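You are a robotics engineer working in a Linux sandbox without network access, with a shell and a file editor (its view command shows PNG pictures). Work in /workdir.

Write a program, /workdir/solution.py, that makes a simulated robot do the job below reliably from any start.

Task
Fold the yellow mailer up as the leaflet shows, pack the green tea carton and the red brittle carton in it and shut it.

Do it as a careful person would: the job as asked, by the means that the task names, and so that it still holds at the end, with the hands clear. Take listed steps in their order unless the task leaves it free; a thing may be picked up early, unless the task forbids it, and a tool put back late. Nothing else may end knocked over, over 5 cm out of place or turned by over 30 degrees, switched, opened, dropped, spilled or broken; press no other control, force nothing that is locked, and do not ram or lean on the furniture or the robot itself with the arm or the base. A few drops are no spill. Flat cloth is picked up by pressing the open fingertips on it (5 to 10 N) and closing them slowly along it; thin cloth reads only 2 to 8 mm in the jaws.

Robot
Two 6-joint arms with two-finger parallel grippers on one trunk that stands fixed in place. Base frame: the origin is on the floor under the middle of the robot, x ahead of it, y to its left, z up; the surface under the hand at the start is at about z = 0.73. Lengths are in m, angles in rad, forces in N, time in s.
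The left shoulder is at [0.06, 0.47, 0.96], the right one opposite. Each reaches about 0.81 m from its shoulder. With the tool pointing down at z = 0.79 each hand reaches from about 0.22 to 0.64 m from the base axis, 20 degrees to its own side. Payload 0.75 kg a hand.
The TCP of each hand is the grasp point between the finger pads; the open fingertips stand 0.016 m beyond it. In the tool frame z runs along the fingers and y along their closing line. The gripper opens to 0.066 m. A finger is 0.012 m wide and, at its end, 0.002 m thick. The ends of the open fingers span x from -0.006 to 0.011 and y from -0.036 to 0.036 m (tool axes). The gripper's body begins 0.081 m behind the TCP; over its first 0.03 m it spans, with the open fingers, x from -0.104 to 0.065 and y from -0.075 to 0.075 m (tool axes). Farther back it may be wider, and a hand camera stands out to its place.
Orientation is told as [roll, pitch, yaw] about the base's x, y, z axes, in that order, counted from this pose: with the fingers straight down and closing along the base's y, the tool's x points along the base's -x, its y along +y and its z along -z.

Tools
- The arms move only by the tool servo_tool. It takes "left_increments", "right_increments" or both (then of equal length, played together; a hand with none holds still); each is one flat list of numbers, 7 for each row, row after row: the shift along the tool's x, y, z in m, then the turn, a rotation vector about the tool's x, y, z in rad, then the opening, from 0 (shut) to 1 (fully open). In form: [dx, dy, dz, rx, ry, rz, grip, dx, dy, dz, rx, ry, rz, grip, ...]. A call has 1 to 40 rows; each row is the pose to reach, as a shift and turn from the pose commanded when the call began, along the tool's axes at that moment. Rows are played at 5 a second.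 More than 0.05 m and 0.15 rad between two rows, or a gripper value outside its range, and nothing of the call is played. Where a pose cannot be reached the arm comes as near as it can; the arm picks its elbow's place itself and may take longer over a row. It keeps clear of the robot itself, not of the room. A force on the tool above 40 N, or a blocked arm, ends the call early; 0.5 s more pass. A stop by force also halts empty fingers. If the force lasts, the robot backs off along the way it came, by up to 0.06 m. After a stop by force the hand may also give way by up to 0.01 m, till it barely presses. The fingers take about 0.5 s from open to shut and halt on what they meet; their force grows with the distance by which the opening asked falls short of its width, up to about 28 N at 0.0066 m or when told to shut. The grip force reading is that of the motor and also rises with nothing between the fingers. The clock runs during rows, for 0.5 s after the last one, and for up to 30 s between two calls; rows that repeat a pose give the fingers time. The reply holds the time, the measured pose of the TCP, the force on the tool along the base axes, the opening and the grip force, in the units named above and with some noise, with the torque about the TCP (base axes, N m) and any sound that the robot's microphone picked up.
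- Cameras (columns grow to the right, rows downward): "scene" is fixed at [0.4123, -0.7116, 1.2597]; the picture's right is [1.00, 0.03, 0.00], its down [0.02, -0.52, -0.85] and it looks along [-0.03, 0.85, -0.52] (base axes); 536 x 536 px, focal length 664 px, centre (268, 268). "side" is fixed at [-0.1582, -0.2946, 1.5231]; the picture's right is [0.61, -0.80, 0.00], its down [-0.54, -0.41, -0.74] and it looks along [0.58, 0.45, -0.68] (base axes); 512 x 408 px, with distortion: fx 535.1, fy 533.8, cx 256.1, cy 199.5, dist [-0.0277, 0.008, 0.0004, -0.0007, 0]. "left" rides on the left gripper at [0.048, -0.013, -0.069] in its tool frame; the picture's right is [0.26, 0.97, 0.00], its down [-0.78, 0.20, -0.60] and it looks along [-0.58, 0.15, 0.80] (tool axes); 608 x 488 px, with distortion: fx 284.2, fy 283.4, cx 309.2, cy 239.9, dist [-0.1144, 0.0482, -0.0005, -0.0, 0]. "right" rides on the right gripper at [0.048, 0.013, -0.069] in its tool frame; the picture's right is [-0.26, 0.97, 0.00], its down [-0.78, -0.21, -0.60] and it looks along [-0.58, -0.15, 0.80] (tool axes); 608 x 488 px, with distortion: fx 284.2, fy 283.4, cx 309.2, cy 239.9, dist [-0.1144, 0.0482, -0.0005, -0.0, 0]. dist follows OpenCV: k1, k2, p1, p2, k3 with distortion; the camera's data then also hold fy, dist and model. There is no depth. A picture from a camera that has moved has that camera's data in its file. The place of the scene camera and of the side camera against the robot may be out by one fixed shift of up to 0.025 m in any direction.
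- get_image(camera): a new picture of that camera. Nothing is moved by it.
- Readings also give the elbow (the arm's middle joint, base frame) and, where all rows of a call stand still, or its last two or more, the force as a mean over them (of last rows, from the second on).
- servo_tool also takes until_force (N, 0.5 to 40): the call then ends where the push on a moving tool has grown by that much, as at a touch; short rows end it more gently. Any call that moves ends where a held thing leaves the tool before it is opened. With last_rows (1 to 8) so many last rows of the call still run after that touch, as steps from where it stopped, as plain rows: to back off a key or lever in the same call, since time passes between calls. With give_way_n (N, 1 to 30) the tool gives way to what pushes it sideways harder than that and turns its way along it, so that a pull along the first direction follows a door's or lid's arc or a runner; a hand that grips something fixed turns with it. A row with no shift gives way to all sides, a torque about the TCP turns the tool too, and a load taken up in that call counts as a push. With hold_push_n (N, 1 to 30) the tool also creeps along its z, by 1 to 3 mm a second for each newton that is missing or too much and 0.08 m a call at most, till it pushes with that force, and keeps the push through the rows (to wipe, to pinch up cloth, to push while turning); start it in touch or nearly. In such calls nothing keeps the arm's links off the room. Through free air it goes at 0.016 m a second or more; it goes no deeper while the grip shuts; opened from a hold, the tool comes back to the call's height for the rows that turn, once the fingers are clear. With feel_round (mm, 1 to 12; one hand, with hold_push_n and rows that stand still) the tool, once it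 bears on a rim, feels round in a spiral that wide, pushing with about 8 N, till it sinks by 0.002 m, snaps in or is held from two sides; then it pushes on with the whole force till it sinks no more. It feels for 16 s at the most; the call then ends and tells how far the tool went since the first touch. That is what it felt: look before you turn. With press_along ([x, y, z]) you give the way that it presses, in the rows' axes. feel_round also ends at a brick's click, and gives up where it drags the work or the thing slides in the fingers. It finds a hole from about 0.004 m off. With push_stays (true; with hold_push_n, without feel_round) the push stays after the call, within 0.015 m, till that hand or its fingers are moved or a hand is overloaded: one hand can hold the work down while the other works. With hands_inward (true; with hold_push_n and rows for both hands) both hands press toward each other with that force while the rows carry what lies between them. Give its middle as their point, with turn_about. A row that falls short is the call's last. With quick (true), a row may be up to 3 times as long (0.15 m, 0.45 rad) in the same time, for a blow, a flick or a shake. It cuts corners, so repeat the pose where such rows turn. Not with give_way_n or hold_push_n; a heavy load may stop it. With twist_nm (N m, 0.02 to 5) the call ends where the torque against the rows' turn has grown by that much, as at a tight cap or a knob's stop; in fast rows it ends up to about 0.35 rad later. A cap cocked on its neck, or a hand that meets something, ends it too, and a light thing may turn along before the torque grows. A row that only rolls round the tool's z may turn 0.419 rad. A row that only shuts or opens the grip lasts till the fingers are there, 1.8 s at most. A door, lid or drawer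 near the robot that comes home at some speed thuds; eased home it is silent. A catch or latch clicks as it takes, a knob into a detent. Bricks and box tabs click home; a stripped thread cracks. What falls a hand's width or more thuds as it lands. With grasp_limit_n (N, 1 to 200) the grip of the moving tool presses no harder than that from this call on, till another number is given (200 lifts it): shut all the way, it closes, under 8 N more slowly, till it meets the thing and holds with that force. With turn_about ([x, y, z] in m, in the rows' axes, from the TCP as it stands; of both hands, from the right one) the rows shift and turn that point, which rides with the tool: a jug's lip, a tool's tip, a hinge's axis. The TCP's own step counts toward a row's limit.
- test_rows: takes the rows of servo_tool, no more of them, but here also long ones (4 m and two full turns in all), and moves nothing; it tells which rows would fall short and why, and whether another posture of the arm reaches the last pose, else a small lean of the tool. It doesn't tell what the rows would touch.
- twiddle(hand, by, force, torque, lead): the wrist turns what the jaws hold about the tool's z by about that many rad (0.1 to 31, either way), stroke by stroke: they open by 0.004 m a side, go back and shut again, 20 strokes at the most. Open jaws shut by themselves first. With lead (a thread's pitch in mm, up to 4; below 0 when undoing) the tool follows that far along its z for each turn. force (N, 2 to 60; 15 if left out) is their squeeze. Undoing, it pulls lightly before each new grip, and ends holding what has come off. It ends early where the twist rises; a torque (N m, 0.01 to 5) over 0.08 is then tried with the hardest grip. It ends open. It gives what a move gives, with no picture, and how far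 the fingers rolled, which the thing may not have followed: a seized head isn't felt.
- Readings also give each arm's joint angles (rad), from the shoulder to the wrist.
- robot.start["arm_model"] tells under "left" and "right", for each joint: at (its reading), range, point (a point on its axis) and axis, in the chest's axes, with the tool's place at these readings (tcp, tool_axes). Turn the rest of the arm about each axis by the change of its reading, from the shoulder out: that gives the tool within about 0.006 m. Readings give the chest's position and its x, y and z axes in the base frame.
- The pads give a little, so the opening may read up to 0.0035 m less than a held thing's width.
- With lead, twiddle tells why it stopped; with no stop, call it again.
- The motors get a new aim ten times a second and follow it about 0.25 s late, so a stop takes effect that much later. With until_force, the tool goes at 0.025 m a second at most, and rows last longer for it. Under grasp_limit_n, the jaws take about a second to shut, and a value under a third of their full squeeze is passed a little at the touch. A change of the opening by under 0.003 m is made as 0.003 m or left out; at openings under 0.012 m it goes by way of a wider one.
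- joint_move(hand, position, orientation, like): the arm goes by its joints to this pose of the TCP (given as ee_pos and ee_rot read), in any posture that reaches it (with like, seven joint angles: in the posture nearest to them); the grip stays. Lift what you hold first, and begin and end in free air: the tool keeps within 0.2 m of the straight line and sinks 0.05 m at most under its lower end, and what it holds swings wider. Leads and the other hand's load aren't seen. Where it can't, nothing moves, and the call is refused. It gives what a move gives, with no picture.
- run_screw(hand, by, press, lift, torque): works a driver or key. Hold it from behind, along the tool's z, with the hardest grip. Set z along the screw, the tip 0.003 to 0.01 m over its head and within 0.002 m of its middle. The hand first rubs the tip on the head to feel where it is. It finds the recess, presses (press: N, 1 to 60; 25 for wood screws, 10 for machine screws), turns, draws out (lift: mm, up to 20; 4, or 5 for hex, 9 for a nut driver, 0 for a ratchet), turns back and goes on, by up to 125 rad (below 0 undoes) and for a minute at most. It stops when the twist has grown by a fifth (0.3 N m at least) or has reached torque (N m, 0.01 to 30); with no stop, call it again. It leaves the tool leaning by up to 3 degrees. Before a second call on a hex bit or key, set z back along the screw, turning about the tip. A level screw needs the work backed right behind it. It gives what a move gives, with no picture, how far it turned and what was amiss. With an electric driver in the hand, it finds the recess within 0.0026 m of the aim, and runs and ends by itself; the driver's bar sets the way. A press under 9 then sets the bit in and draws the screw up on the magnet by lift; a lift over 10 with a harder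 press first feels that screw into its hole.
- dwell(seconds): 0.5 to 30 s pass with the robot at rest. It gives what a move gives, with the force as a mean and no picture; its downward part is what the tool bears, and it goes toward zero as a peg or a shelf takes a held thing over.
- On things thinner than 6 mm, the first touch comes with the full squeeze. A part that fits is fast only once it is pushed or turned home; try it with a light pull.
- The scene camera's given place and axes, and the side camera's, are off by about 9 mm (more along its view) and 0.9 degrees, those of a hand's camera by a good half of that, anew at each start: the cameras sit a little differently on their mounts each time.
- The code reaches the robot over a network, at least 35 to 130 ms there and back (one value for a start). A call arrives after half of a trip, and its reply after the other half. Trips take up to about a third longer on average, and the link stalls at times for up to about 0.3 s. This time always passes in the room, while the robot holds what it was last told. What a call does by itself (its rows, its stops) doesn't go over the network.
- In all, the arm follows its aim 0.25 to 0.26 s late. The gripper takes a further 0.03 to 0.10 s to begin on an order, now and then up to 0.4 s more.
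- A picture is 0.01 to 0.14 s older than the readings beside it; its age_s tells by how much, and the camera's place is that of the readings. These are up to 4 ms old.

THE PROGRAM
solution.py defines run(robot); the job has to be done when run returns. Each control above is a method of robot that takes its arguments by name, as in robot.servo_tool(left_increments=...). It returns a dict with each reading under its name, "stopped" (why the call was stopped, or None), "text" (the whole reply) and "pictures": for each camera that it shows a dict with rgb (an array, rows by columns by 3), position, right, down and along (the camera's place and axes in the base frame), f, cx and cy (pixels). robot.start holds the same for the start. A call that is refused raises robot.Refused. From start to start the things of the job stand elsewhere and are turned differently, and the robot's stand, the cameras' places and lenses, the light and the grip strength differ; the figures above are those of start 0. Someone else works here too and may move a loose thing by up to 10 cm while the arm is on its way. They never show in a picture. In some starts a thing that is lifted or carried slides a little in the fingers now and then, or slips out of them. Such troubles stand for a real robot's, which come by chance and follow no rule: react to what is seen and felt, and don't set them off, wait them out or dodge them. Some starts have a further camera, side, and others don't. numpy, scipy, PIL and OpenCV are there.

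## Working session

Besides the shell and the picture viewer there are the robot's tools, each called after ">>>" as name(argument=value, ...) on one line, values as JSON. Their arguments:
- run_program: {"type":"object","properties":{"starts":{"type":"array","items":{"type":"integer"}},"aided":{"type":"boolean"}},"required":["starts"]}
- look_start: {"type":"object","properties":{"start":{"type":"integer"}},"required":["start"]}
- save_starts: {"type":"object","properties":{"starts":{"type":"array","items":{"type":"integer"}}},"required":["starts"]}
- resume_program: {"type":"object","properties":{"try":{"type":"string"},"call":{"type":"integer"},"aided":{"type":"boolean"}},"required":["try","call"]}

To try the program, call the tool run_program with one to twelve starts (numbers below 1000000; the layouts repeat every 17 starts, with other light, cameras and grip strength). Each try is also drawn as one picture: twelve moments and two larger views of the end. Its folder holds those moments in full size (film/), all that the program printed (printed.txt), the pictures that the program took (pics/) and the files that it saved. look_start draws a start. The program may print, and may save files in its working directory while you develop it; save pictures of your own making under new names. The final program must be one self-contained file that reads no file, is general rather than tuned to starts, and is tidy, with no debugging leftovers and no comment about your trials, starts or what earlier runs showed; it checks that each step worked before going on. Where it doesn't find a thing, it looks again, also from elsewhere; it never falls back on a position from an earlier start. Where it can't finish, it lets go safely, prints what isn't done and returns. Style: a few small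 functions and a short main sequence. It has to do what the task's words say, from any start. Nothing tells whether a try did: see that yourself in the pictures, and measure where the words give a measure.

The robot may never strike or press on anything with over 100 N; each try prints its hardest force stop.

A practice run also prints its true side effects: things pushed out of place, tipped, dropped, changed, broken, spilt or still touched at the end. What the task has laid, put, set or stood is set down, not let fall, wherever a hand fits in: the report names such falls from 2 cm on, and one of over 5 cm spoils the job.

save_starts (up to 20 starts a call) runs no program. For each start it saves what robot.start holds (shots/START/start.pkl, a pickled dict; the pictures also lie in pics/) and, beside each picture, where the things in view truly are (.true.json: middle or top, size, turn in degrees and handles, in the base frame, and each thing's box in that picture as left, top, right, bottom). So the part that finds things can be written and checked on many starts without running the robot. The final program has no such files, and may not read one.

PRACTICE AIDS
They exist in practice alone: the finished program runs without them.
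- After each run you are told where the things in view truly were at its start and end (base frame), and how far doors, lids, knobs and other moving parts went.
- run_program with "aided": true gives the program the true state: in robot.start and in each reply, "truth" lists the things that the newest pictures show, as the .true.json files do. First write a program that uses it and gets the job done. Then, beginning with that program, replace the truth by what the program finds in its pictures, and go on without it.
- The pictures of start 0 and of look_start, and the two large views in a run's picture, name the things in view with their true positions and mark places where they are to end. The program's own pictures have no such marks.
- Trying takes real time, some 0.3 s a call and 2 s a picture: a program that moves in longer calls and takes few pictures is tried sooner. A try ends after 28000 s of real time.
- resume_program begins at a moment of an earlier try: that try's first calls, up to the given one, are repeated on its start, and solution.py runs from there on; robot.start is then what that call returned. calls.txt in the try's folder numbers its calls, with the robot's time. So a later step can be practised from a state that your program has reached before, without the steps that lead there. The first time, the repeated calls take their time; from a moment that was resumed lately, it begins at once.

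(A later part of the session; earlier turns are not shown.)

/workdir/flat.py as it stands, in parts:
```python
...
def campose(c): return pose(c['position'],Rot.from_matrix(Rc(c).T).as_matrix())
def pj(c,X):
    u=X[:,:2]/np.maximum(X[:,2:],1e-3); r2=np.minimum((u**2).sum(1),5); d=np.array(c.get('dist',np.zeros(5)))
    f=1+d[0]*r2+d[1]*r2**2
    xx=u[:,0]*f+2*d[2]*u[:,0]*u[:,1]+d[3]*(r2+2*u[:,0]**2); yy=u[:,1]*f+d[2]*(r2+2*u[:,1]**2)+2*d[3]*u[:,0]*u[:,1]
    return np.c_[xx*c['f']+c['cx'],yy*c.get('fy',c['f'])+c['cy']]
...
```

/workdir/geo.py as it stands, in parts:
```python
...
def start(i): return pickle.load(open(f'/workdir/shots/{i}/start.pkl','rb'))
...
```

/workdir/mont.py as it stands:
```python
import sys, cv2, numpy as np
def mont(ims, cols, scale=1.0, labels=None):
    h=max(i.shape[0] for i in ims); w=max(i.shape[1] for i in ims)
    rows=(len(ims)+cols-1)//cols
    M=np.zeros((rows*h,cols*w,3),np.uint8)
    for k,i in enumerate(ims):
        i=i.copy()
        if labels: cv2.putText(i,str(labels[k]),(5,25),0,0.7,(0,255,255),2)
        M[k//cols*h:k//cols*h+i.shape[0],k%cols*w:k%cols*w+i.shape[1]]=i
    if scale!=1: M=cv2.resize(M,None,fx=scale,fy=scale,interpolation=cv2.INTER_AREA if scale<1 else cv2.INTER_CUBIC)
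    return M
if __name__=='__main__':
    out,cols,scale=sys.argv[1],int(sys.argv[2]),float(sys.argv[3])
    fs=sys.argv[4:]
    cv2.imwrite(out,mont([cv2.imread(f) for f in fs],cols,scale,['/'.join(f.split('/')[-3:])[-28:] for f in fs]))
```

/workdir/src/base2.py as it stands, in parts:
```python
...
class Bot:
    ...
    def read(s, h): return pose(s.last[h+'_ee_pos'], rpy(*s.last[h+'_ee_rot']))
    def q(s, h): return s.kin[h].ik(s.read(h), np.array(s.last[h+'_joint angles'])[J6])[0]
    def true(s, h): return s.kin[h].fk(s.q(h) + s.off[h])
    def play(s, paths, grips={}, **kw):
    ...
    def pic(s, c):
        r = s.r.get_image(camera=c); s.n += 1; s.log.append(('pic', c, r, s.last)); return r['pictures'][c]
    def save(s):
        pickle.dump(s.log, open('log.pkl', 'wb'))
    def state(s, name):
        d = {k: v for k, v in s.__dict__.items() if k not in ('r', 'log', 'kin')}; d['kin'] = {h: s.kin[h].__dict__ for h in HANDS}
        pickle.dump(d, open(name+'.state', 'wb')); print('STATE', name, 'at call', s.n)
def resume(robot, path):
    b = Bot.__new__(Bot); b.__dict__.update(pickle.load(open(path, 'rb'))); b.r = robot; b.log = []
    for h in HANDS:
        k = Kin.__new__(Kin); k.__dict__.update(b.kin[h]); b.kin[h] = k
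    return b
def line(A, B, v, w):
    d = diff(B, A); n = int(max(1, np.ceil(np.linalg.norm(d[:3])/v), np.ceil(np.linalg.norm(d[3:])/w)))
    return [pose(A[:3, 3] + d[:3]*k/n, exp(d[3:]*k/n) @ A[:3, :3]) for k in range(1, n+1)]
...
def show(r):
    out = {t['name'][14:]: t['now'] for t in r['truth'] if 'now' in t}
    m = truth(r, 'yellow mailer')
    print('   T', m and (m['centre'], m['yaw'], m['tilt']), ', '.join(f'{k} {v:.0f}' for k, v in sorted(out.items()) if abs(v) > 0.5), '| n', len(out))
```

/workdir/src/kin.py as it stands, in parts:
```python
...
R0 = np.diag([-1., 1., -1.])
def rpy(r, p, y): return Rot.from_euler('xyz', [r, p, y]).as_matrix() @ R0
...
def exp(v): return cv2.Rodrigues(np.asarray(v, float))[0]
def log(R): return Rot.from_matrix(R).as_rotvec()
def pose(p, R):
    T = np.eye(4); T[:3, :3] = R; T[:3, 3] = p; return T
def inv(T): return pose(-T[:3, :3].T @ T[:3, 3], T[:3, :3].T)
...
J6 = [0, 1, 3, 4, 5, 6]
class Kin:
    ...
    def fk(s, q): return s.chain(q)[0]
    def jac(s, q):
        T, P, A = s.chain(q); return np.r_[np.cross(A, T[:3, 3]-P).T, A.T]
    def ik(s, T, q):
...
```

>>> run_program(starts=[9], aided=true)

```text
start 9: the program crashed; ended at 42 s after 46 calls; force stops 0; side effects: none; picture: runs/006_start9/film.png
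truly, at the start (base frame, m): yellow mailer middle [0.336, 0.109, 0.731], turned -79.0 degrees; green tea carton middle [0.443, 0.508, 0.739], turned 117.0 degrees; yellow mailer inside top [0.34, 0.11, 0.733], turned -79.0 degrees; red brittle carton middle [0.402, -0.184, 0.738], turned 43.0 degrees; yellow mailer right front ear middle [0.272, -0.02, 0.731], turned to -0.0 degrees (shut 90.0, open 0.0); yellow mailer right outer wall middle [0.361, -0.014, 0.731], turned to -0.0 degrees (shut 90.0, open 0.0); yellow mailer front wall middle [0.249, 0.093, 0.731], turned to 0.0 degrees (shut 90.0, open 0.0); yellow mailer right wall top middle [0.367, -0.049, 0.731], turned to 0.0 degrees (shut 90.0, open 0.0); yellow mailer right inner wall middle [0.374, -0.084, 0.731], turned to 0.0 degrees (shut 90.0, open 0.0); yellow mailer right back ear middle [0.444, 0.013, 0.731], turned to 0.0 degrees (shut 90.0, open 0.0); yellow mailer back wall middle [0.424, 0.127, 0.731], turned to -0.0 degrees (shut 90.0, open 0.0); yellow mailer left front ear middle [0.228, 0.206, 0.731], turned to -0.0 degrees (shut 90.0, open 0.0); yellow mailer left inner wall middle [0.299, 0.303, 0.731], turned to 0.0 degrees (shut 90.0, open 0.0); yellow mailer left outer wall middle [0.312, 0.233, 0.731], turned to -0.0 degrees (shut 90.0, open 0.0); yellow mailer left wall top middle [0.305, 0.268, 0.731], turned to 0.0 degrees (shut 90.0, open 0.0); yellow mailer right lid wing middle [0.53, 0.039, 0.731], turned to 0.0 degrees (shut 90.0, open 0.0)
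truly, at the end (base frame, m): yellow mailer middle [0.336, 0.109, 0.731], turned -79.0 degrees; green tea carton middle [0.443, 0.508, 0.739], turned 117.0 degrees; yellow mailer inside top [0.34, 0.11, 0.733], turned -79.0 degrees; red brittle carton middle [0.402, -0.184, 0.738], turned 43.0 degrees; yellow mailer left back ear middle [0.4, 0.239, 0.731], turned to 0.0 degrees (shut 90.0, open 0.0); yellow mailer right outer wall middle [0.361, -0.014, 0.731], turned to -0.0 degrees (shut 90.0, open 0.0); yellow mailer right wall top middle [0.367, -0.049, 0.731], turned to 0.0 degrees (shut 90.0, open 0.0); yellow mailer right back ear middle [0.444, 0.013, 0.731], turned to 0.0 degrees (shut 90.0, open 0.0); yellow mailer right inner wall middle [0.374, -0.084, 0.731], turned to 0.0 degrees (shut 90.0, open 0.0); yellow mailer left outer wall middle [0.312, 0.233, 0.731], turned to -0.0 degrees (shut 90.0, open 0.0); yellow mailer left lid wing middle [0.49, 0.247, 0.731], turned to -0.0 degrees (shut 90.0, open 0.0); yellow mailer left wall top middle [0.305, 0.268, 0.731], turned to 0.0 degrees (shut 90.0, open 0.0); yellow mailer back wall middle [0.424, 0.127, 0.731], turned to -0.0 degrees (shut 90.0, open 0.0); yellow mailer right front ear middle [0.272, -0.02, 0.731], turned to -0.0 degrees (shut 90.0, open 0.0); yellow mailer left inner wall middle [0.299, 0.303, 0.731], turned to 0.0 degrees (shut 90.0, open 0.0); yellow mailer lid middle [0.51, 0.143, 0.731], turned to -0.0 degrees (shut 90.0, open 0.0)
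truly, parts that move: yellow mailer right front ear turns from 90 (shut) to 0 (open) degrees: -0 at the start, -0 to -0 on the way, -0 at the end; yellow mailer right outer wall turns from 90 (shut) to 0 (open) degrees: -0 at the start, -0 to -0 on the way, -0 at the end; yellow mailer front wall turns from 90 (shut) to 0 (open) degrees: 0 at the start, 0 to 0 on the way, 0 at the end; yellow mailer right wall top turns from 90 (shut) to 0 (open) degrees: 0 at the start, 0 to 0 on the way, 0 at the end; yellow mailer right inner wall turns from 90 (shut) to 0 (open) degrees: 0 at the start, 0 to 0 on the way, 0 at the end; yellow mailer right back ear turns from 90 (shut) to 0 (open) degrees: 0 at the start, 0 to 0 on the way, 0 at the end; yellow mailer back wall turns from 90 (shut) to 0 (open) degrees: -0 at the start, -0 to -0 on the way, -0 at the end; yellow mailer left front ear turns from 90 (shut) to 0 (open) degrees: -0 at the start, -0 to -0 on the way, -0 at the end
 [6.1, -1.7, -4.4]
35 [ -6. -17. -10.  -6.   1.  -3.] [ -7. -20.  -7.   3.   5.  -7.] [6.8, -2.1, -5.3]
40 [ -7. -15.  -8.  -1.   0.  -1.] [ -7. -21.  -8.   5.   4. -10.] [7.6, -1.3, -4.7]
50 [ -6. -18. -14.  -8.   3.  -4.] [ -5. -18.  -6.   3.   1.  -5.] [6.3, -1.4, -4.9]
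60 [ -2. -18. -15.  -6.  -2.   1.] [ -4. -21. -11.   2.   1.  -8.] [6.8, -1.6, -5.5]
55 [  3. -13. -10.  -1.   5.   8.] [  1. -16.  -4.  12.   4.  -5.] [0.3, -0.9, -1.4]
50 [ 7. -7. -3.  3.  2.  6.] [  6. -10.   1.   4.   5.   1.] [-2.1, 0.5, 0.0]
45 [ 8. -2. -0. -1.  6.  7.] [ 7. -6.  5. 10.  3.  1.] [-4.6, 1.4, 2.9]
40 [8. 3. 2. 2. 4. 5.] [ 7. -0. 11. 16.  3. -5.] [-5.8, 2.1, 2.6]
35 [ 7.  4.  1.  3.  7. 10.] [9. 4. 7. 6. 4. 3.] [-6.0, 0.6, 2.7]
30 [ 6.  3.  2.  3.  7. 10.] [9. 7. 7. 7. 2. 4.] [-6.9, 1.8, 2.6]
25 [ 7.  3. -1.  2.  6. 12.] [ 9.  9. 10.  9. -1.  3.] [-3.8, 0.5, 1.9]
20 [ 7.  1. -1.  2.  6. 10.] [ 7.  6.  7. 11.  5. -3.] [-5.4, 0.7, 1.6]
10 [ 7.  5.  5.  3.  1. 10.] [ 8.  4.  6. 10.  2. -5.] [-5.7, 2.0, 2.8]
0 [ 6.  2. -4. -6.  9. 11.] [ 6.  4.  6. 13. 11. -2.] [-6.6, 1.8, 3.0]
10 [ -5.  -8. -13.  -4.   3.  -0.] [-4. -7. -5.  4.  0.  2.] [1.8, -0.8, -0.6]
20 [ -7. -18. -10.  -0.  -2.  -7.] [ -4. -17. -13.   2.   4.  -3.] [6.5, -1.4, -4.6]
30 [ -5. -16.  -8.  -0.  -5.  -3.] [ -4. -19.  -9.   3.   0.  -1.] [7.3, -1.4, -4.7]
40 [ -3. -18. -17.  -9.  -1.   1.] [ -4. -21. -10.   3.  -1.  -9.] [7.7, -0.3, -4.8]
30 [ 7. -8. -6. -1.  6.  8.] [  6. -11.  -0.  11.  10.  -3.] [0.7, -1.2, -1.2]
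20 [9. 1. 3. 3. 3. 9.] [ 6. -2.  5. 11.  7. -0.] [-4.6, 0.7, 1.9]
10 [ 9.  5.  0. -1.  7. 10.] [7. 8. 5. 6. 8. 6.] [-6.3, 0.9, 3.1]
0 [ 8.  7.  1. -4.  7. 17.] [ 5.  7.  6.  8. 10.  3.] [-6.3, 1.1, 3.0]
Traceback (most recent call last):
  File "solution.py", line 195, in run
    b.play({h: [b.kin[h].fk(q0[h] + sg*a/1000)] for h in HANDS})
    ~~~~~~^^^^^^^^^^^^^^^^^^^^^^^^^^^^^^^^^^^^^^^^^^^^^^^^^^^^^^
  File "solution.py", line 120, in play
    s.last = s.r.servo_tool(**arg, **kw); s.n += 1
             ~~~~~~~~~~~~~~^^^^^^^^^^^^^
Refused: row 1 steps farther than a row can; nothing moved
```

```bash
cd /workdir; head -12 runs/006*/printed.txt; python3 mont.py v/a.png 4 0.9 $(ls runs/006*/pics/*scene.png | tail -8)
```

```text
/workdir/runs/006_start9 True
cal 13.246611628915153 [-17.   -3.6   3.7  38.4 -21.1 -23.9  -2.3   0.4  15.8  -0.7   1.6   2.4   5.7   8.6 -11.  -26.1  -6.4 -26.1  -4.7  -0.9  -7.4   3.7   4.3   3.4   5.1  -1.1   0.9  -0.1]
STATE cal at call 16
5 [ 3. -2. -1. -2. -3.  0.] [-2.  1.  2.  0.  1. -1.] [-0.7, -0.3, 0.8]
10 [ -2.  -6.  -7. -10.   1.   5.] [-5. -4. -3.  4. -2. -6.] [-0.5, 1.5, -1.4]
15 [ -2. -11.  -8.  -5.  -4.   3.] [ -7.  -9.  -4.   6.   1. -10.] [3.6, -1.8, -3.4]
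20 [ -2. -15.  -4.   3.  -7.   1.] [ -7. -13.  -6.   7.   2.  -8.] [7.4, -0.5, -4.1]
25 [ -3. -16.  -7.  -0.  -4.   1.] [ -8. -18.  -7.   7.   6. -10.] [5.7, -0.5, -5.2]
30 [ -6. -18. -13.  -6.   4.  -1.] [ -4. -17.  -5.   7.  -1. -11.] [6.1, -1.7, -4.4]
35 [ -6. -17. -10.  -6.   1.  -3.] [ -7. -20.  -7.   3.   5.  -7.] [6.8, -2.1, -5.3]
40 [ -7. -15.  -8.  -1.   0.  -1.] [ -7. -21.  -8.   5.   4. -10.] [7.6, -1.3, -4.7]
50 [ -6. -18. -14.  -8.   3.  -4.] [ -5. -18.  -6.   3.   1.  -5.] [6.3, -1.4, -4.9]
```

View /workdir/v/a.png

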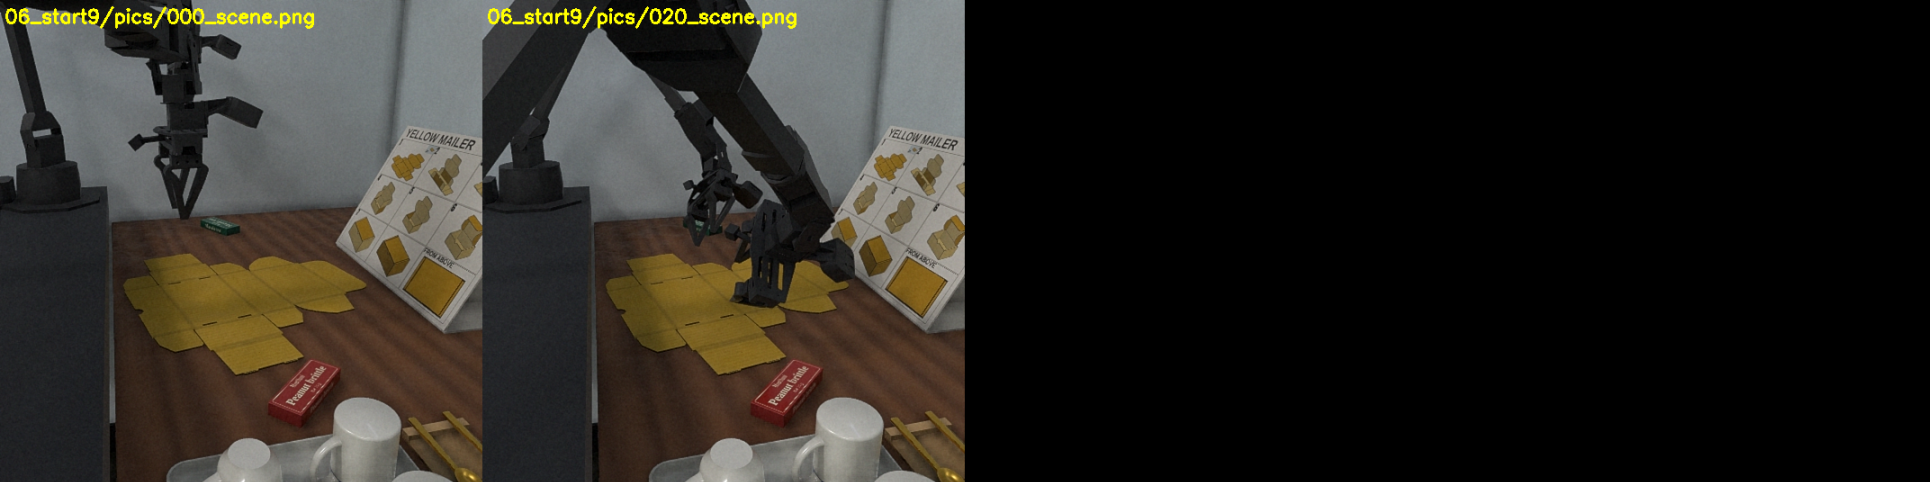

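```bash
cd /workdir; cat > an5.py <<'E'
from flat import *
from mont import mont
ims=[]
def cal(run,h,x):
    L=pickle.load(open(f'runs/{run}/log.pkl','rb'))
    seen={}
    for e in L:
        if e[0]=='pic' and e[1]==h:
            r=e[3]; w=r[h+'_width']; key=round(w/0.033)
            seen.setdefault(key,[]).append(e)
    for key in (2,1,0):
        E=seen[key]; e=E[0]; c=e[2]['pictures'][h]; r=e[3]; w=r[h+'_width']
        im=np.max([q[2]['pictures'][h]['rgb'] for q in E],0)
        mt=inv(pose(r[h+'_ee_pos'],rpy(*r[h+'_ee_rot'])))@campose(c)@pose(np.array(x[:3])/1000,exp(np.radians(x[3:])))
        if key==1: continue
        for sg in (-1,1) if key else (1,):
            X=np.array([[xx,sg*(w/2+yy),0.016] for xx in (-.006,.006) for yy in (0,.002)]+[[0,sg*w/2,0]])
            u=pj(c,(X-mt[:3,3])@mt[:3,:3]); m=u[:4].mean(0).astype(int)
            t=cv2.resize(cv2.convertScaleAbs(im[m[1]-30:m[1]+50,m[0]-40:m[0]+40,::-1],alpha=2),None,fx=5,fy=5,interpolation=cv2.INTER_CUBIC)
            for p in u: cv2.circle(t,tuple(((p-m+[40,30]+.5)*5).astype(int)),3,(0,0,255),-1)
            ims.append(t)
        print(h,w,mt[:3,3])
cal('004_start13','left',[0.8,-2.9,-1.3,-.81,.39,.2]);cal('004_start13','right',[1.7,1.1,-.3,-.35,.22,-.06])
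cal('004_start1','left',[-1.2,1,7.5,.12,-.28,-.25]);cal('004_start1','right',[-2.4,-.4,-3.9,.51,-.27,-.28])
cv2.imwrite('v/a.png',mont(ims,3))
E
python3 an5.py
```

```text
left 0.066 [ 0.0514 -0.0117 -0.0681]
left 0.0 [ 0.052  -0.0119 -0.0684]
right 0.066 [ 0.047   0.0149 -0.0697]
right 0.0 [ 0.0462  0.0146 -0.0699]
left 0.0659 [ 0.0431 -0.0122 -0.0632]
left 0.0 [ 0.0433 -0.0121 -0.0638]
right 0.0659 [ 0.0515  0.0116 -0.0722]
right 0.0 [ 0.0512  0.0116 -0.0724]
```

View /workdir/v/a.png

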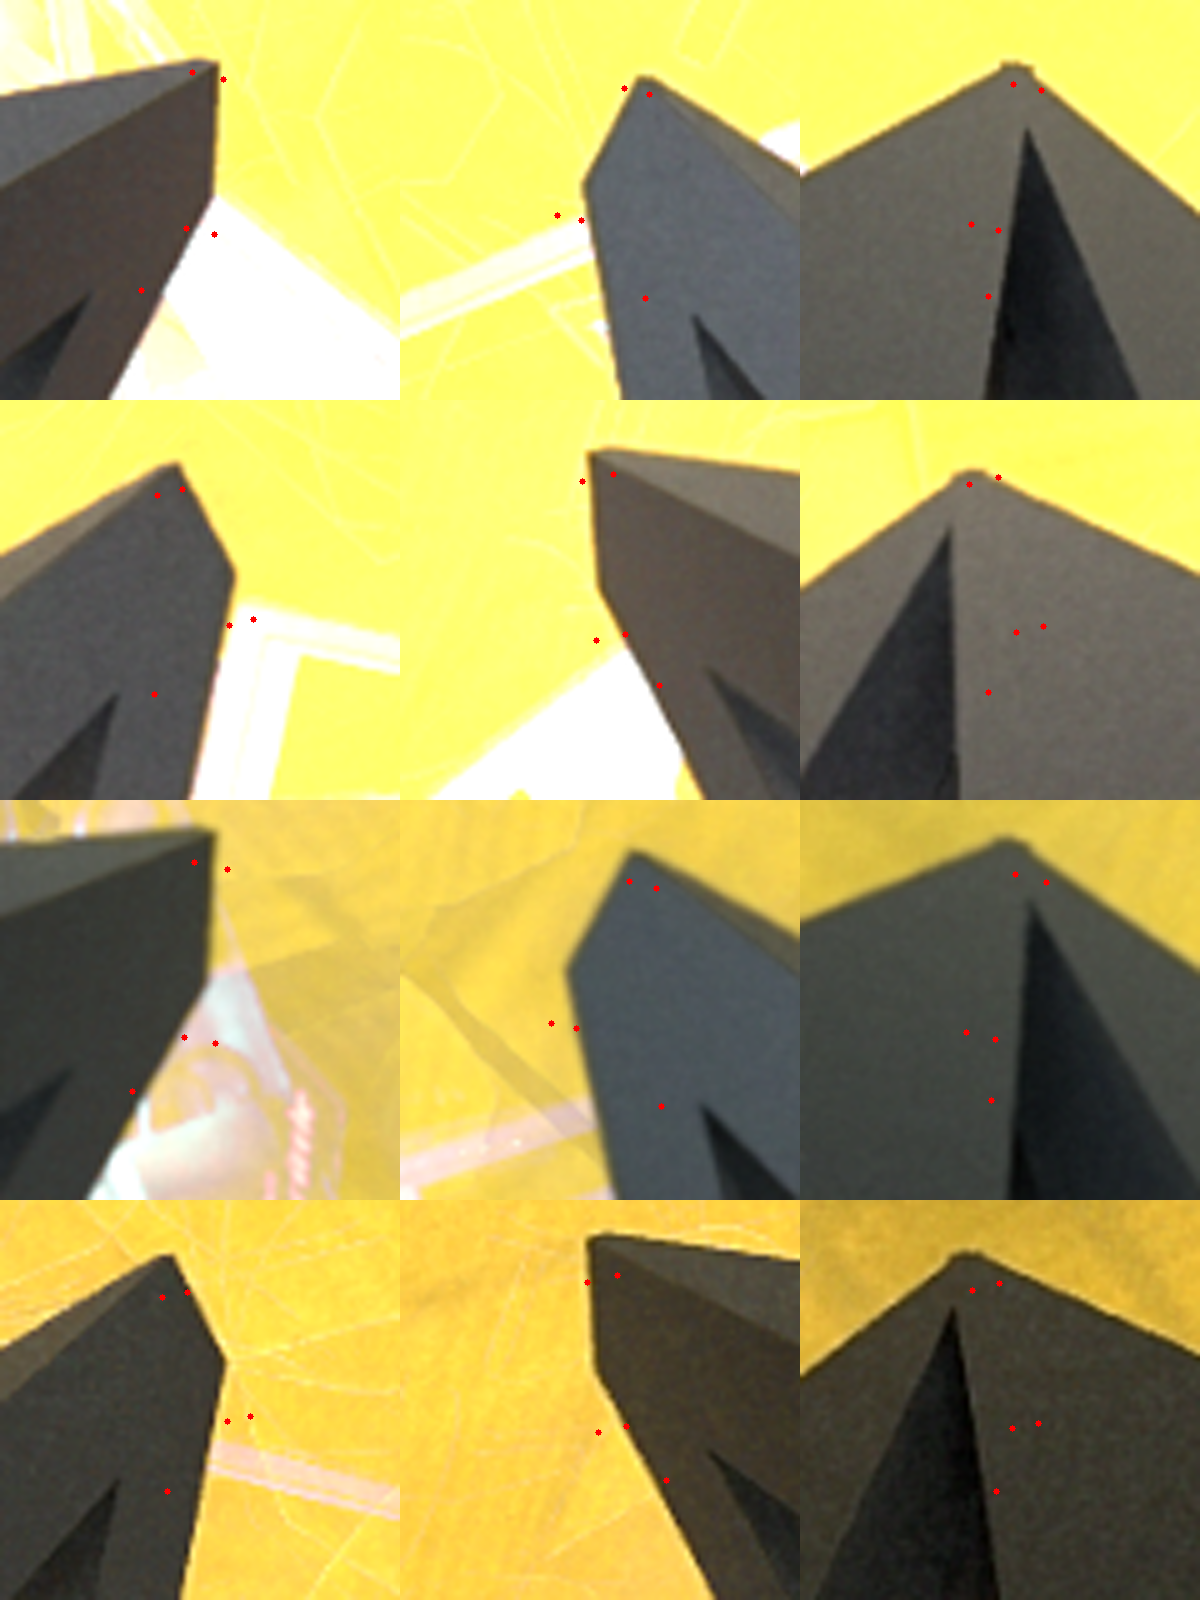

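```bash
cd /workdir; cat > src/mot.py <<'E'
FR = np.array([.006, .011, .007, .003, .002, .004]); BI = np.array([0, -.007, .002, 0, 0, 0])
def mm(*p): return np.array(p, float)/1000
def tip(g=0, f=0): return np.array([0.003, f*(g*0.033+0.0005), 0.016])
def aim(az, lean, spin=0):
    "tool leaning so that the fingers point toward azimuth az (deg); spin 0: jaws in the leaning plane, lower finger is -y"
    return exp([0, 0, np.radians(az-90)]) @ exp([np.radians(lean), 0, 0]) @ R0 @ exp([0, 0, np.radians(spin)])
def at(b, p, R, t): return b.M @ pose(np.array(p) - R @ t, R)
def follow(b, paths, grips={}, hold=0, **kw):
    out = {}
    if not hasattr(b, 'lead'): b.lead = {}; b.des = {}
    for h, P in paths.items():
        k = b.kin[h]; q = b.des.get(h, b.q(h) + b.off[h]); lead = b.lead.get(h, np.zeros(6)); out[h] = []
        for T in P:
            q1, e = k.ik(T, q); assert e < 1e-4, (h, 'unreachable', q1, e)
            lead = np.clip(lead + 3*(q1-q), -FR, FR); q = q1
            out[h].append(k.fk(q - b.off[h] + lead + BI))
        out[h] += out[h][-1:]*hold
        b.des[h] = q; b.lead[h] = lead
    b.play(out, grips, **kw)
def des(b, h): return b.kin[h].fk(b.des[h]) if h in getattr(b, 'des', {}) else b.true(h)
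def move(b, h, T, g=None, v=0.025, w=0.1, **kw):
    follow(b, {h: line(des(b, h), T, v, w)}, {} if g is None else {h: g}, **kw)
def rep(b, h, t, label=''):
    p = (inv(b.M) @ b.true(h) @ np.r_[t, 1])[:3]*1000; d = (inv(b.M) @ des(b, h) @ np.r_[t, 1])[:3]*1000
    print(b.n, label, h, 'tip', p.round(1), 'err', (p-d).round(1), 'F', b.last[h+'_contact_force']); show(b.last)
E
cat > src/e5.py <<'E'
def run(robot):
    b = resume(robot, '/workdir/runs/006_start9/cal.state')
    RL = aim(-90, 30, 180); t0 = tip(); RR = aim(90, 45); t1 = tip(1, -1)
    follow(b, {'left': line(des(b,'left'), at(b, mm(0, 30, 25), RL, t0), .025, .1), 'right': line(des(b,'right'), at(b, mm(0, -238, 25), RR, t1), .025, .1)}, {'left': 0, 'right': 1})
    rep(b, 'left', t0); rep(b, 'right', t1)
    for z in (10, 3, -3, -10):
        move(b, 'left', at(b, mm(0, 30, z), RL, t0), v=0.005); rep(b, 'left', t0)
    for z in (10, 4, 0, -3):
        move(b, 'right', at(b, mm(0, -236, z), RR, t1), v=0.005); rep(b, 'right', t1)
    b.pic('right'); b.pic('scene'); b.state('down')
    for y in (-232, -228, -224, -220):
        move(b, 'right', at(b, mm(0, y, -2), RR, t1), v=0.002); rep(b, 'right', t1)
    b.pic('right')
    for a in (3, 6, 10, 20, 30, 45, 60):
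        r = 128; a = np.radians(a)
        move(b, 'right', at(b, mm(0, -93-r*np.cos(a), r*np.sin(a)), RR, t1), v=0.005); rep(b, 'right', t1)
    b.pic('right'); b.pic('scene'); show(b.log[-1][2])
    move(b, 'right', at(b, mm(0, -240, 100), RR, t1), v=0.01); rep(b, 'right', t1)
    b.pic('scene'); show(b.log[-1][2])
    b.save()
E
cat src/kin.py src/flatfit.py src/base2.py src/mot.py src/e5.py > solution.py
```

```text
(no output)
```

>>> resume_program(try="006_start9", call=16, aided=true)

```text
start 9: the program ran to its end; ended at 46 s after 27 calls; force stops 0; side effects: gift box is still touched; picture: runs/007_start9/film.png
truly, at the start (base frame, m): yellow mailer middle [0.336, 0.109, 0.731], turned -79.0 degrees; green tea carton middle [0.443, 0.508, 0.739], turned 117.0 degrees; yellow mailer inside top [0.34, 0.11, 0.733], turned -79.0 degrees; red brittle carton middle [0.402, -0.184, 0.738], turned 43.0 degrees; yellow mailer right front ear middle [0.272, -0.02, 0.731], turned to -0.0 degrees (shut 90.0, open 0.0); yellow mailer right outer wall middle [0.361, -0.014, 0.731], turned to -0.0 degrees (shut 90.0, open 0.0); yellow mailer front wall middle [0.249, 0.093, 0.731], turned to 0.0 degrees (shut 90.0, open 0.0); yellow mailer right wall top middle [0.367, -0.049, 0.731], turned to 0.0 degrees (shut 90.0, open 0.0); yellow mailer right inner wall middle [0.374, -0.084, 0.731], turned to 0.0 degrees (shut 90.0, open 0.0); yellow mailer right back ear middle [0.444, 0.013, 0.731], turned to 0.0 degrees (shut 90.0, open 0.0); yellow mailer back wall middle [0.424, 0.127, 0.731], turned to -0.0 degrees (shut 90.0, open 0.0); yellow mailer left front ear middle [0.228, 0.206, 0.731], turned to -0.0 degrees (shut 90.0,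 open 0.0); yellow mailer left inner wall middle [0.299, 0.303, 0.731], turned to 0.0 degrees (shut 90.0, open 0.0); yellow mailer left outer wall middle [0.312, 0.233, 0.731], turned to -0.0 degrees (shut 90.0, open 0.0); yellow mailer left wall top middle [0.305, 0.268, 0.731], turned to 0.0 degrees (shut 90.0, open 0.0); yellow mailer right lid wing middle [0.53, 0.039, 0.731], turned to 0.0 degrees (shut 90.0, open 0.0)
truly, at the end (base frame, m): yellow mailer middle [0.342, 0.102, 0.731], turned -79.0 degrees; green tea carton middle [0.443, 0.508, 0.739], turned 117.0 degrees; yellow mailer inside top [0.346, 0.103, 0.733], turned -79.0 degrees; red brittle carton middle [0.402, -0.184, 0.738], turned 43.0 degrees; yellow mailer left outer wall middle [0.317, 0.226, 0.732], turned to 0.0 degrees (shut 90.0, open 0.0); yellow mailer back wall middle [0.429, 0.119, 0.731], turned to 0.0 degrees (shut 90.0, open 0.0); yellow mailer front wall middle [0.255, 0.085, 0.732], turned to 0.0 degrees (shut 90.0, open 0.0); yellow mailer left back ear middle [0.406, 0.232, 0.732], turned to 0.0 degrees (shut 90.0, open 0.0); yellow mailer left front ear middle [0.234, 0.198, 0.732], turned to 0.0 degrees (shut 90.0, open 0.0); yellow mailer left wall top middle [0.311, 0.261, 0.732], turned to -0.0 degrees (shut 90.0, open 0.0); yellow mailer right inner wall middle [0.379, -0.091, 0.731], turned to 0.0 degrees (shut 90.0, open 0.0); yellow mailer right wall top middle [0.373, -0.057, 0.732], turned to -0.0 degrees (shut 90.0, open 0.0); yellow mailer left inner wall middle [0.304, 0.296, 0.732], turned to -0.0 degrees (shut 90.0, open 0.0); yellow mailer right outer wall middle [0.366, -0.021, 0.732], turned to 0.0 degrees (shut 90.0, open 0.0); yellow mailer right back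 ear middle [0.45, 0.006, 0.732], turned to 0.0 degrees (shut 90.0, open 0.0); yellow mailer lid middle [0.515, 0.136, 0.731], turned to -0.0 degrees (shut 90.0, open 0.0)
truly, parts that move: yellow mailer right front ear turns from 90 (shut) to 0 (open) degrees: -0 at the start, -0 to -0 on the way, 0 at the end; yellow mailer right outer wall turns from 90 (shut) to 0 (open) degrees: -0 at the start, -0 to -0 on the way, 0 at the end; yellow mailer front wall turns from 90 (shut) to 0 (open) degrees: 0 at the start, 0 to 0 on the way, 0 at the end; yellow mailer right wall top turns from 90 (shut) to 0 (open) degrees: 0 at the start, 0 to 0 on the way, -0 at the end; yellow mailer right inner wall turns from 90 (shut) to 0 (open) degrees: 0 at the start, 0 to 0 on the way, 0 at the end; yellow mailer right back ear turns from 90 (shut) to 0 (open) degrees: 0 at the start, 0 to 0 on the way, 0 at the end; yellow mailer back wall turns from 90 (shut) to 0 (open) degrees: -0 at the start, -0 to -0 on the way, 0 at the end; yellow mailer left front ear turns from 90 (shut) to 0 (open) degrees: -0 at the start, -0 to -0 on the way, 0 at the end
 T ([0.336, 0.109, 0.731], -79.0, 0)  | n 12
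19  left tip [ 0.9 29.5  4. ] err [ 0.9 -0.5  1. ] F [-3.6, 4.4, 4.8]
   T ([0.336, 0.109, 0.731], -79.0, 0)  | n 12
20  left tip [ 2.5 26.1  3.4] err [ 2.5 -3.9  6.4] F [-4.0, 4.7, 10.6]
   T ([0.339, 0.107, 0.731], -79.0, 0)  | n 12
21  left tip [ 4.2 22.4  3.3] err [ 4.2 -7.6 13.3] F [-8.6, 10.0, 24.4]
   T ([0.341, 0.104, 0.731], -79.0, 0)  | n 12
22  right tip [  -0.7 -232.7   13.3] err [-0.7  3.3  3.3] F [-4.8, -4.7, 4.3]
   T ([0.341, 0.103, 0.731], -79.0, 0)  | n 12
23  right tip [  -1.1 -232.1    6.4] err [-1.1  3.9  2.4] F [-5.5, -4.7, 4.7]
   T ([0.341, 0.103, 0.731], -79.0, 0)  | n 12
24  right tip [  -1.2 -232.3    3.1] err [-1.2  3.7  3.1] F [-5.4, -4.8, 4.6]
   T ([0.341, 0.103, 0.731], -79.0, 0)  | n 12
25  right tip [  -0.2 -231.3    2.9] err [-0.2  4.7  5.9] F [-5.6, -4.8, 7.8]
   T ([0.341, 0.103, 0.731], -79.0, 0)  | n 12
STATE down at call 27
28  right tip [   1.4 -229.3    2.9] err [1.4 2.7 4.9] F [-4.4, -4.8, 5.7]
   T ([0.341, 0.103, 0.731], -79.0, 0)  | n 12
29  right tip [   2.8 -226.2    2.9] err [2.8 1.8 4.9] F [-5.1, -5.7, 6.4]
   T ([0.341, 0.103, 0.731], -79.0, 0)  | n 12
30  right tip [   3.3 -222.6    2.9] err [3.3 1.4 4.9] F [-4.6, -5.3, 6.7]
   T ([0.341, 0.103, 0.731], -79.0, 0)  | n 12
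31  right tip [   3.9 -218.5    3. ] err [3.9 1.5 5. ] F [-5.2, -6.3, 5.7]
   T ([0.341, 0.103, 0.731], -79.0, 0)  | n 12
33  right tip [   1.1 -218.2    7.6] err [1.1 2.6 0.9] F [6.0, 4.9, -6.4]
   T ([0.341, 0.103, 0.731], -79.0, 0)  | n 12
34  right tip [  -0.1 -217.5   14.1] err [-0.1  2.8  0.8] F [6.1, 3.7, -6.2]
   T ([0.341, 0.103, 0.731], -79.0, 0)  | n 12
35  right tip [  -0.7 -216.5   22.6] err [-0.7  2.6  0.3] F [6.7, 4.7, -6.3]
   T ([0.341, 0.103, 0.731], -79.0, 0)  | n 12
36  right tip [  -2.4 -211.9   43.9] err [-2.4  1.4  0.1] F [-1.1, -1.6, -5.2]
   T ([0.341, 0.103, 0.731], -79.0, 0)  | n 12
37  right tip [  -1.7 -202.2   65.3] err [-1.7  1.7  1.3] F [-0.7, -1.2, -4.7]
   T ([0.341, 0.103, 0.731], -79.0, 0)  | n 12
38  right tip [  -2.7 -182.    90.9] err [-2.7  1.5  0.4] F [-0.5, -1.4, -5.9]
   T ([0.341, 0.102, 0.731], -79.0, 0)  | n 12
39  right tip [  -2.7 -156.5  110.8] err [-2.7  0.5 -0. ] F [-0.1, -0.7, -4.8]
   T ([0.342, 0.102, 0.731], -79.0, 0)  | n 12
   T ([0.342, 0.102, 0.731], -79.0, 0)  | n 12
42  right tip [  -1.8 -238.1  100.1] err [-1.8  1.9  0.1] F [7.6, 6.0, -4.0]
   T ([0.342, 0.102, 0.731], -79.0, 0)  | n 12
   T ([0.342, 0.102, 0.731], -79.0, 0)  | n 12
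```

```bash
cd /workdir; ls runs; R=$(ls -d runs/007*); cat $R/printed.txt; ls $R/pics;  python3 mont.py v/a.png 3 1 $(ls $R/pics/*.png | tail -6)
```

```text
002_start7
003_start14
004_start1
004_start13
005_start9
006_start9
007_start9
17  left tip [ 0.5 28.2 29.3] err [ 0.5 -1.8  4.3] F [1.4, -1.5, 1.6]
   T ([0.336, 0.109, 0.731], -79.0, 0)  | n 12
17  right tip [   0.7 -234.9   27. ] err [0.7 3.1 2. ] F [7.5, 4.6, -5.4]
   T ([0.336, 0.109, 0.731], -79.0, 0)  | n 12
18  left tip [ 0.1 30.8  9.6] err [ 0.1  0.8 -0.4] F [-3.0, 4.0, 4.4]
   T ([0.336, 0.109, 0.731], -79.0, 0)  | n 12
19  left tip [ 0.9 29.5  4. ] err [ 0.9 -0.5  1. ] F [-3.6, 4.4, 4.8]
   T ([0.336, 0.109, 0.731], -79.0, 0)  | n 12
20  left tip [ 2.5 26.1  3.4] err [ 2.5 -3.9  6.4] F [-4.0, 4.7, 10.6]
   T ([0.339, 0.107, 0.731], -79.0, 0)  | n 12
21  left tip [ 4.2 22.4  3.3] err [ 4.2 -7.6 13.3] F [-8.6, 10.0, 24.4]
   T ([0.341, 0.104, 0.731], -79.0, 0)  | n 12
22  right tip [  -0.7 -232.7   13.3] err [-0.7  3.3  3.3] F [-4.8, -4.7, 4.3]
   T ([0.341, 0.103, 0.731], -79.0, 0)  | n 12
23  right tip [  -1.1 -232.1    6.4] err [-1.1  3.9  2.4] F [-5.5, -4.7, 4.7]
   T ([0.341, 0.103, 0.731], -79.0, 0)  | n 12
24  right tip [  -1.2 -232.3    3.1] err [-1.2  3.7  3.1] F [-5.4, -4.8, 4.6]
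   T ([0.341, 0.103, 0.731], -79.0, 0)  | n 12
25  right tip [  -0.2 -231.3    2.9] err [-0.2  4.7  5.9] F [-5.6, -4.8, 7.8]
   T ([0.341, 0.103, 0.731], -79.0, 0)  | n 12
STATE down at call 27
28  right tip [   1.4 -229.3    2.9] err [1.4 2.7 4.9] F [-4.4, -4.8, 5.7]
   T ([0.341, 0.103, 0.731], -79.0, 0)  | n 12
29  right tip [   2.8 -226.2    2.9] err [2.8 1.8 4.9] F [-5.1, -5.7, 6.4]
   T ([0.341, 0.103, 0.731], -79.0, 0)  | n 12
30  right tip [   3.3 -222.6    2.9] err [3.3 1.4 4.9] F [-4.6, -5.3, 6.7]
   T ([0.341, 0.103, 0.731], -79.0, 0)  | n 12
31  right tip [   3.9 -218.5    3. ] err [3.9 1.5 5. ] F [-5.2, -6.3, 5.7]
   T ([0.341, 0.103, 0.731], -79.0, 0)  | n 12
33  right tip [   1.1 -218.2    7.6] err [1.1 2.6 0.9] F [6.0, 4.9, -6.4]
   T ([0.341, 0.103, 0.731], -79.0, 0)  | n 12
34  right tip [  -0.1 -217.5   14.1] err [-0.1  2.8  0.8] F [6.1, 3.7, -6.2]
   T ([0.341, 0.103, 0.731], -79.0, 0)  | n 12
35  right tip [  -0.7 -216.5   22.6] err [-0.7  2.6  0.3] F [6.7, 4.7, -6.3]
   T ([0.341, 0.103, 0.731], -79.0, 0)  | n 12
36  right tip [  -2.4 -211.9   43.9] err [-2.4  1.4  0.1] F [-1.1, -1.6, -5.2]
   T ([0.341, 0.103, 0.731], -79.0, 0)  | n 12
37  right tip [  -1.7 -202.2   65.3] err [-1.7  1.7  1.3] F [-0.7, -1.2, -4.7]
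   T ([0.341, 0.103, 0.731], -79.0, 0)  | n 12
38  right tip [  -2.7 -182.    90.9] err [-2.7  1.5  0.4] F [-0.5, -1.4, -5.9]
   T ([0.341, 0.102, 0.731], -79.0, 0)  | n 12
39  right tip [  -2.7 -156.5  110.8] err [-2.7  0.5 -0. ] F [-0.1, -0.7, -4.8]
   T ([0.342, 0.102, 0.731], -79.0, 0)  | n 12
   T ([0.342, 0.102, 0.731], -79.0, 0)  | n 12
42  right tip [  -1.8 -238.1  100.1] err [-1.8  1.9  0.1] F [7.6, 6.0, -4.0]
   T ([0.342, 0.102, 0.731], -79.0, 0)  | n 12
   T ([0.342, 0.102, 0.731], -79.0, 0)  | n 12
020_right.json
020_right.png
031_right.json
031_right.png
032_scene.json
032_scene.png
037_right.json
037_right.png
047_right.json
047_right.png
048_scene.json
048_scene.png
050_scene.json
050_scene.png
```

View /workdir/v/a.png

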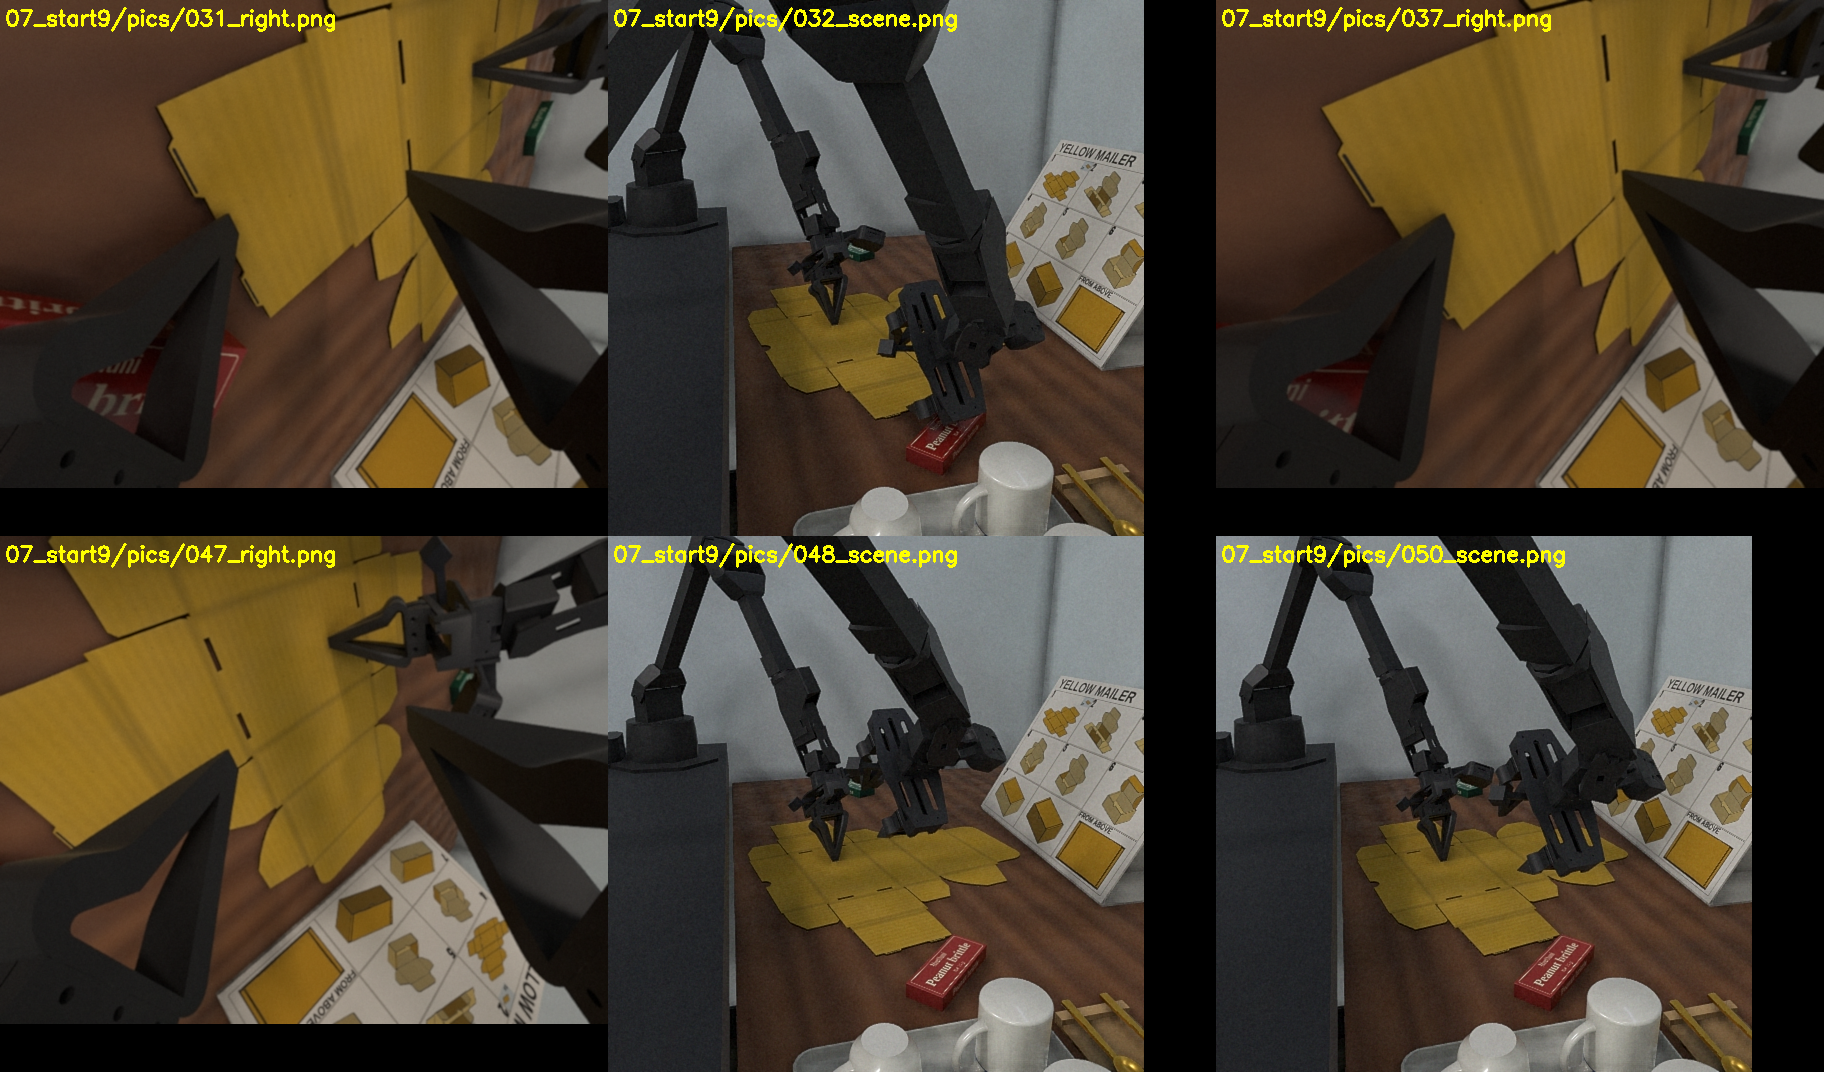

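```bash
cd /workdir; cat > an6.py <<'E'
exec(open('src/kin.py').read())
L=pickle.load(open('runs/007_start9/log.pkl','rb')); from geo import start
st=start(9)
for h,sl in (('left',slice(0,6)),('right',slice(5,21))):
    k=Kin(st,h)
    for e in [e for e in L if e[0]=='play'][sl]:
        r=e[2]; q=np.array(r[h+'_joint angles'])[J6]; qc,_=k.ik(e[1][h],q)
        q2,_=k.ik(pose(r[h+'_ee_pos'],rpy(*r[h+'_ee_rot'])),q)
        tau=k.jac(q).T@np.r_[r[h+'_contact_force'],r[h+'_moment']]
        print(h,((q2-qc)*1000).round(0),tau.round(2),r[h+'_contact_force'],r[h+'_moment'])
print(q)
E
python3 an6.py; cat runs/007_start9/calls.txt | head -22 | tail -8
```

```text
left [-4. -3. -9. -8.  3.  7.] [-0.05 -1.03 -1.23  0.16 -0.11  0.  ] [1.4, -1.5, 1.6] [0.01, 0.02, -0.01]
left [ -4.  -5.   3. -30.  -3.  31.] [-0.05 -0.79  1.23 -0.16  0.41  0.  ] [-3.0, 4.0, 4.4] [-0.01, 0.06, -0.03]
left [ -3.  -7.  -3. -58.  -2.  60.] [ 0.03 -0.74  1.52 -0.16  0.52  0.04] [-3.6, 4.4, 4.8] [-0.01, 0.12, -0.02]
left [ -3. -18.  -2. -31.  -1.  35.] [ 0.12 -3.1   0.48 -0.04  0.8   0.02] [-4.0, 4.7, 10.6] [-0.02, 0.14, -0.06]
left [ -4. -32.  -4. -33.   4.  35.] [ 0.11 -7.57  0.44  0.02  1.52  0.07] [-8.6, 10.0, 24.4] [0.04, 0.06, 0.05]
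left [ -3. -32.  -5. -34.   4.  36.] [ 0.24 -6.87  1.34 -0.11  1.6   0.07] [-9.8, 11.1, 23.6] [0.03, 0.09, 0.03]
right [-2. -9.  7.  8.  6.  5.] [ 0.26 -0.82  1.48 -0.41  1.06  0.  ] [-4.8, -4.7, 4.3] [0.05, 0.07, 0.06]
right [-1. -7.  7. 11.  5.  2.] [ 0.49 -0.8   1.7  -0.43  1.18  0.05] [-5.5, -4.7, 4.7] [0.0, 0.1, 0.03]
right [-1. -9.  8. 10.  6.  4.] [ 0.47 -0.72  1.74 -0.51  1.13  0.02] [-5.4, -4.8, 4.6] [-0.05, 0.09, 0.07]
right [ -1. -14.   6.  10.   9.   7.] [ 0.47 -2.16  1.1  -0.28  1.33  0.06] [-5.6, -4.8, 7.8] [-0.17, 0.06, 0.0]
right [ -6. -12.   6.  13.   8. -13.] [ 0.21 -1.49  1.07 -0.46  1.05 -0.12] [-4.4, -4.8, 5.7] [-0.06, -0.01, 0.17]
right [ -8. -11.   4.  12.   8. -14.] [ 0.21 -1.63  1.31 -0.55  1.19 -0.13] [-5.1, -5.7, 6.4] [-0.08, 0.0, 0.2]
right [ -9. -11.   4.  11.   5. -13.] [ 0.12 -1.93  0.96 -0.39  1.13 -0.1 ] [-4.6, -5.3, 6.7] [-0.05, -0.01, 0.14]
right [-10. -10.   2.  12.   7. -14.] [ 0.   -1.31  1.54 -0.59  1.05 -0.11] [-5.2, -6.3, 5.7] [-0.05, -0.06, 0.11]
right [  0.  21. -13.  17.   2. -10.] [-0.74  1.55 -1.45  0.34 -1.46 -0.05] [6.0, 4.9, -6.4] [0.02, -0.13, -0.07]
right [ -1.  19.  -8.  21.  -1. -14.] [-1.19  1.65 -1.2   0.23 -1.54 -0.01] [6.1, 3.7, -6.2] [-0.03, -0.11, -0.09]
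right [ -3.  18.  -4.  25.  -3. -18.] [-1.07  1.57 -1.52  0.34 -1.56 -0.02] [6.7, 4.7, -6.3] [0.02, -0.08, -0.06]
right [-4. 17. 10. 12.  0. -7.] [-0.13  2.64  1.88 -0.64 -0.28 -0.05] [-1.1, -1.6, -5.2] [0.08, -0.1, -0.04]
right [-4. 16.  6.  7.  3.  1.] [-0.18  2.42  1.71 -0.6  -0.28  0.  ] [-0.7, -1.2, -4.7] [-0.04, -0.07, -0.07]
right [ -4.  15.  14.  20.  -2. -14.] [-0.29  2.99  2.08 -0.71 -0.26 -0.02] [-0.5, -1.4, -5.9] [0.05, -0.08, -0.06]
right [ -5.  13.  18.  19.  -6. -17.] [-0.18  2.47  1.63 -0.58 -0.15 -0.05] [-0.1, -0.7, -4.8] [0.02, -0.07, -0.01]
right [  6.  20.  -6.  12.   6. -12.] [-0.83  1.02 -2.06  0.51 -1.65  0.05] [7.6, 6.0, -4.0] [-0.08, -0.01, -0.06]
[ 0.545  0.457  1.826  1.093  0.883 -0.349]
15 19.3 s get_image
16 19.4 s get_image
17 21.0 s servo_tool
18 22.1 s servo_tool
19 23.1 s servo_tool
20 24.1 s servo_tool
21 25.0 s servo_tool
22 26.4 s servo_tool
```

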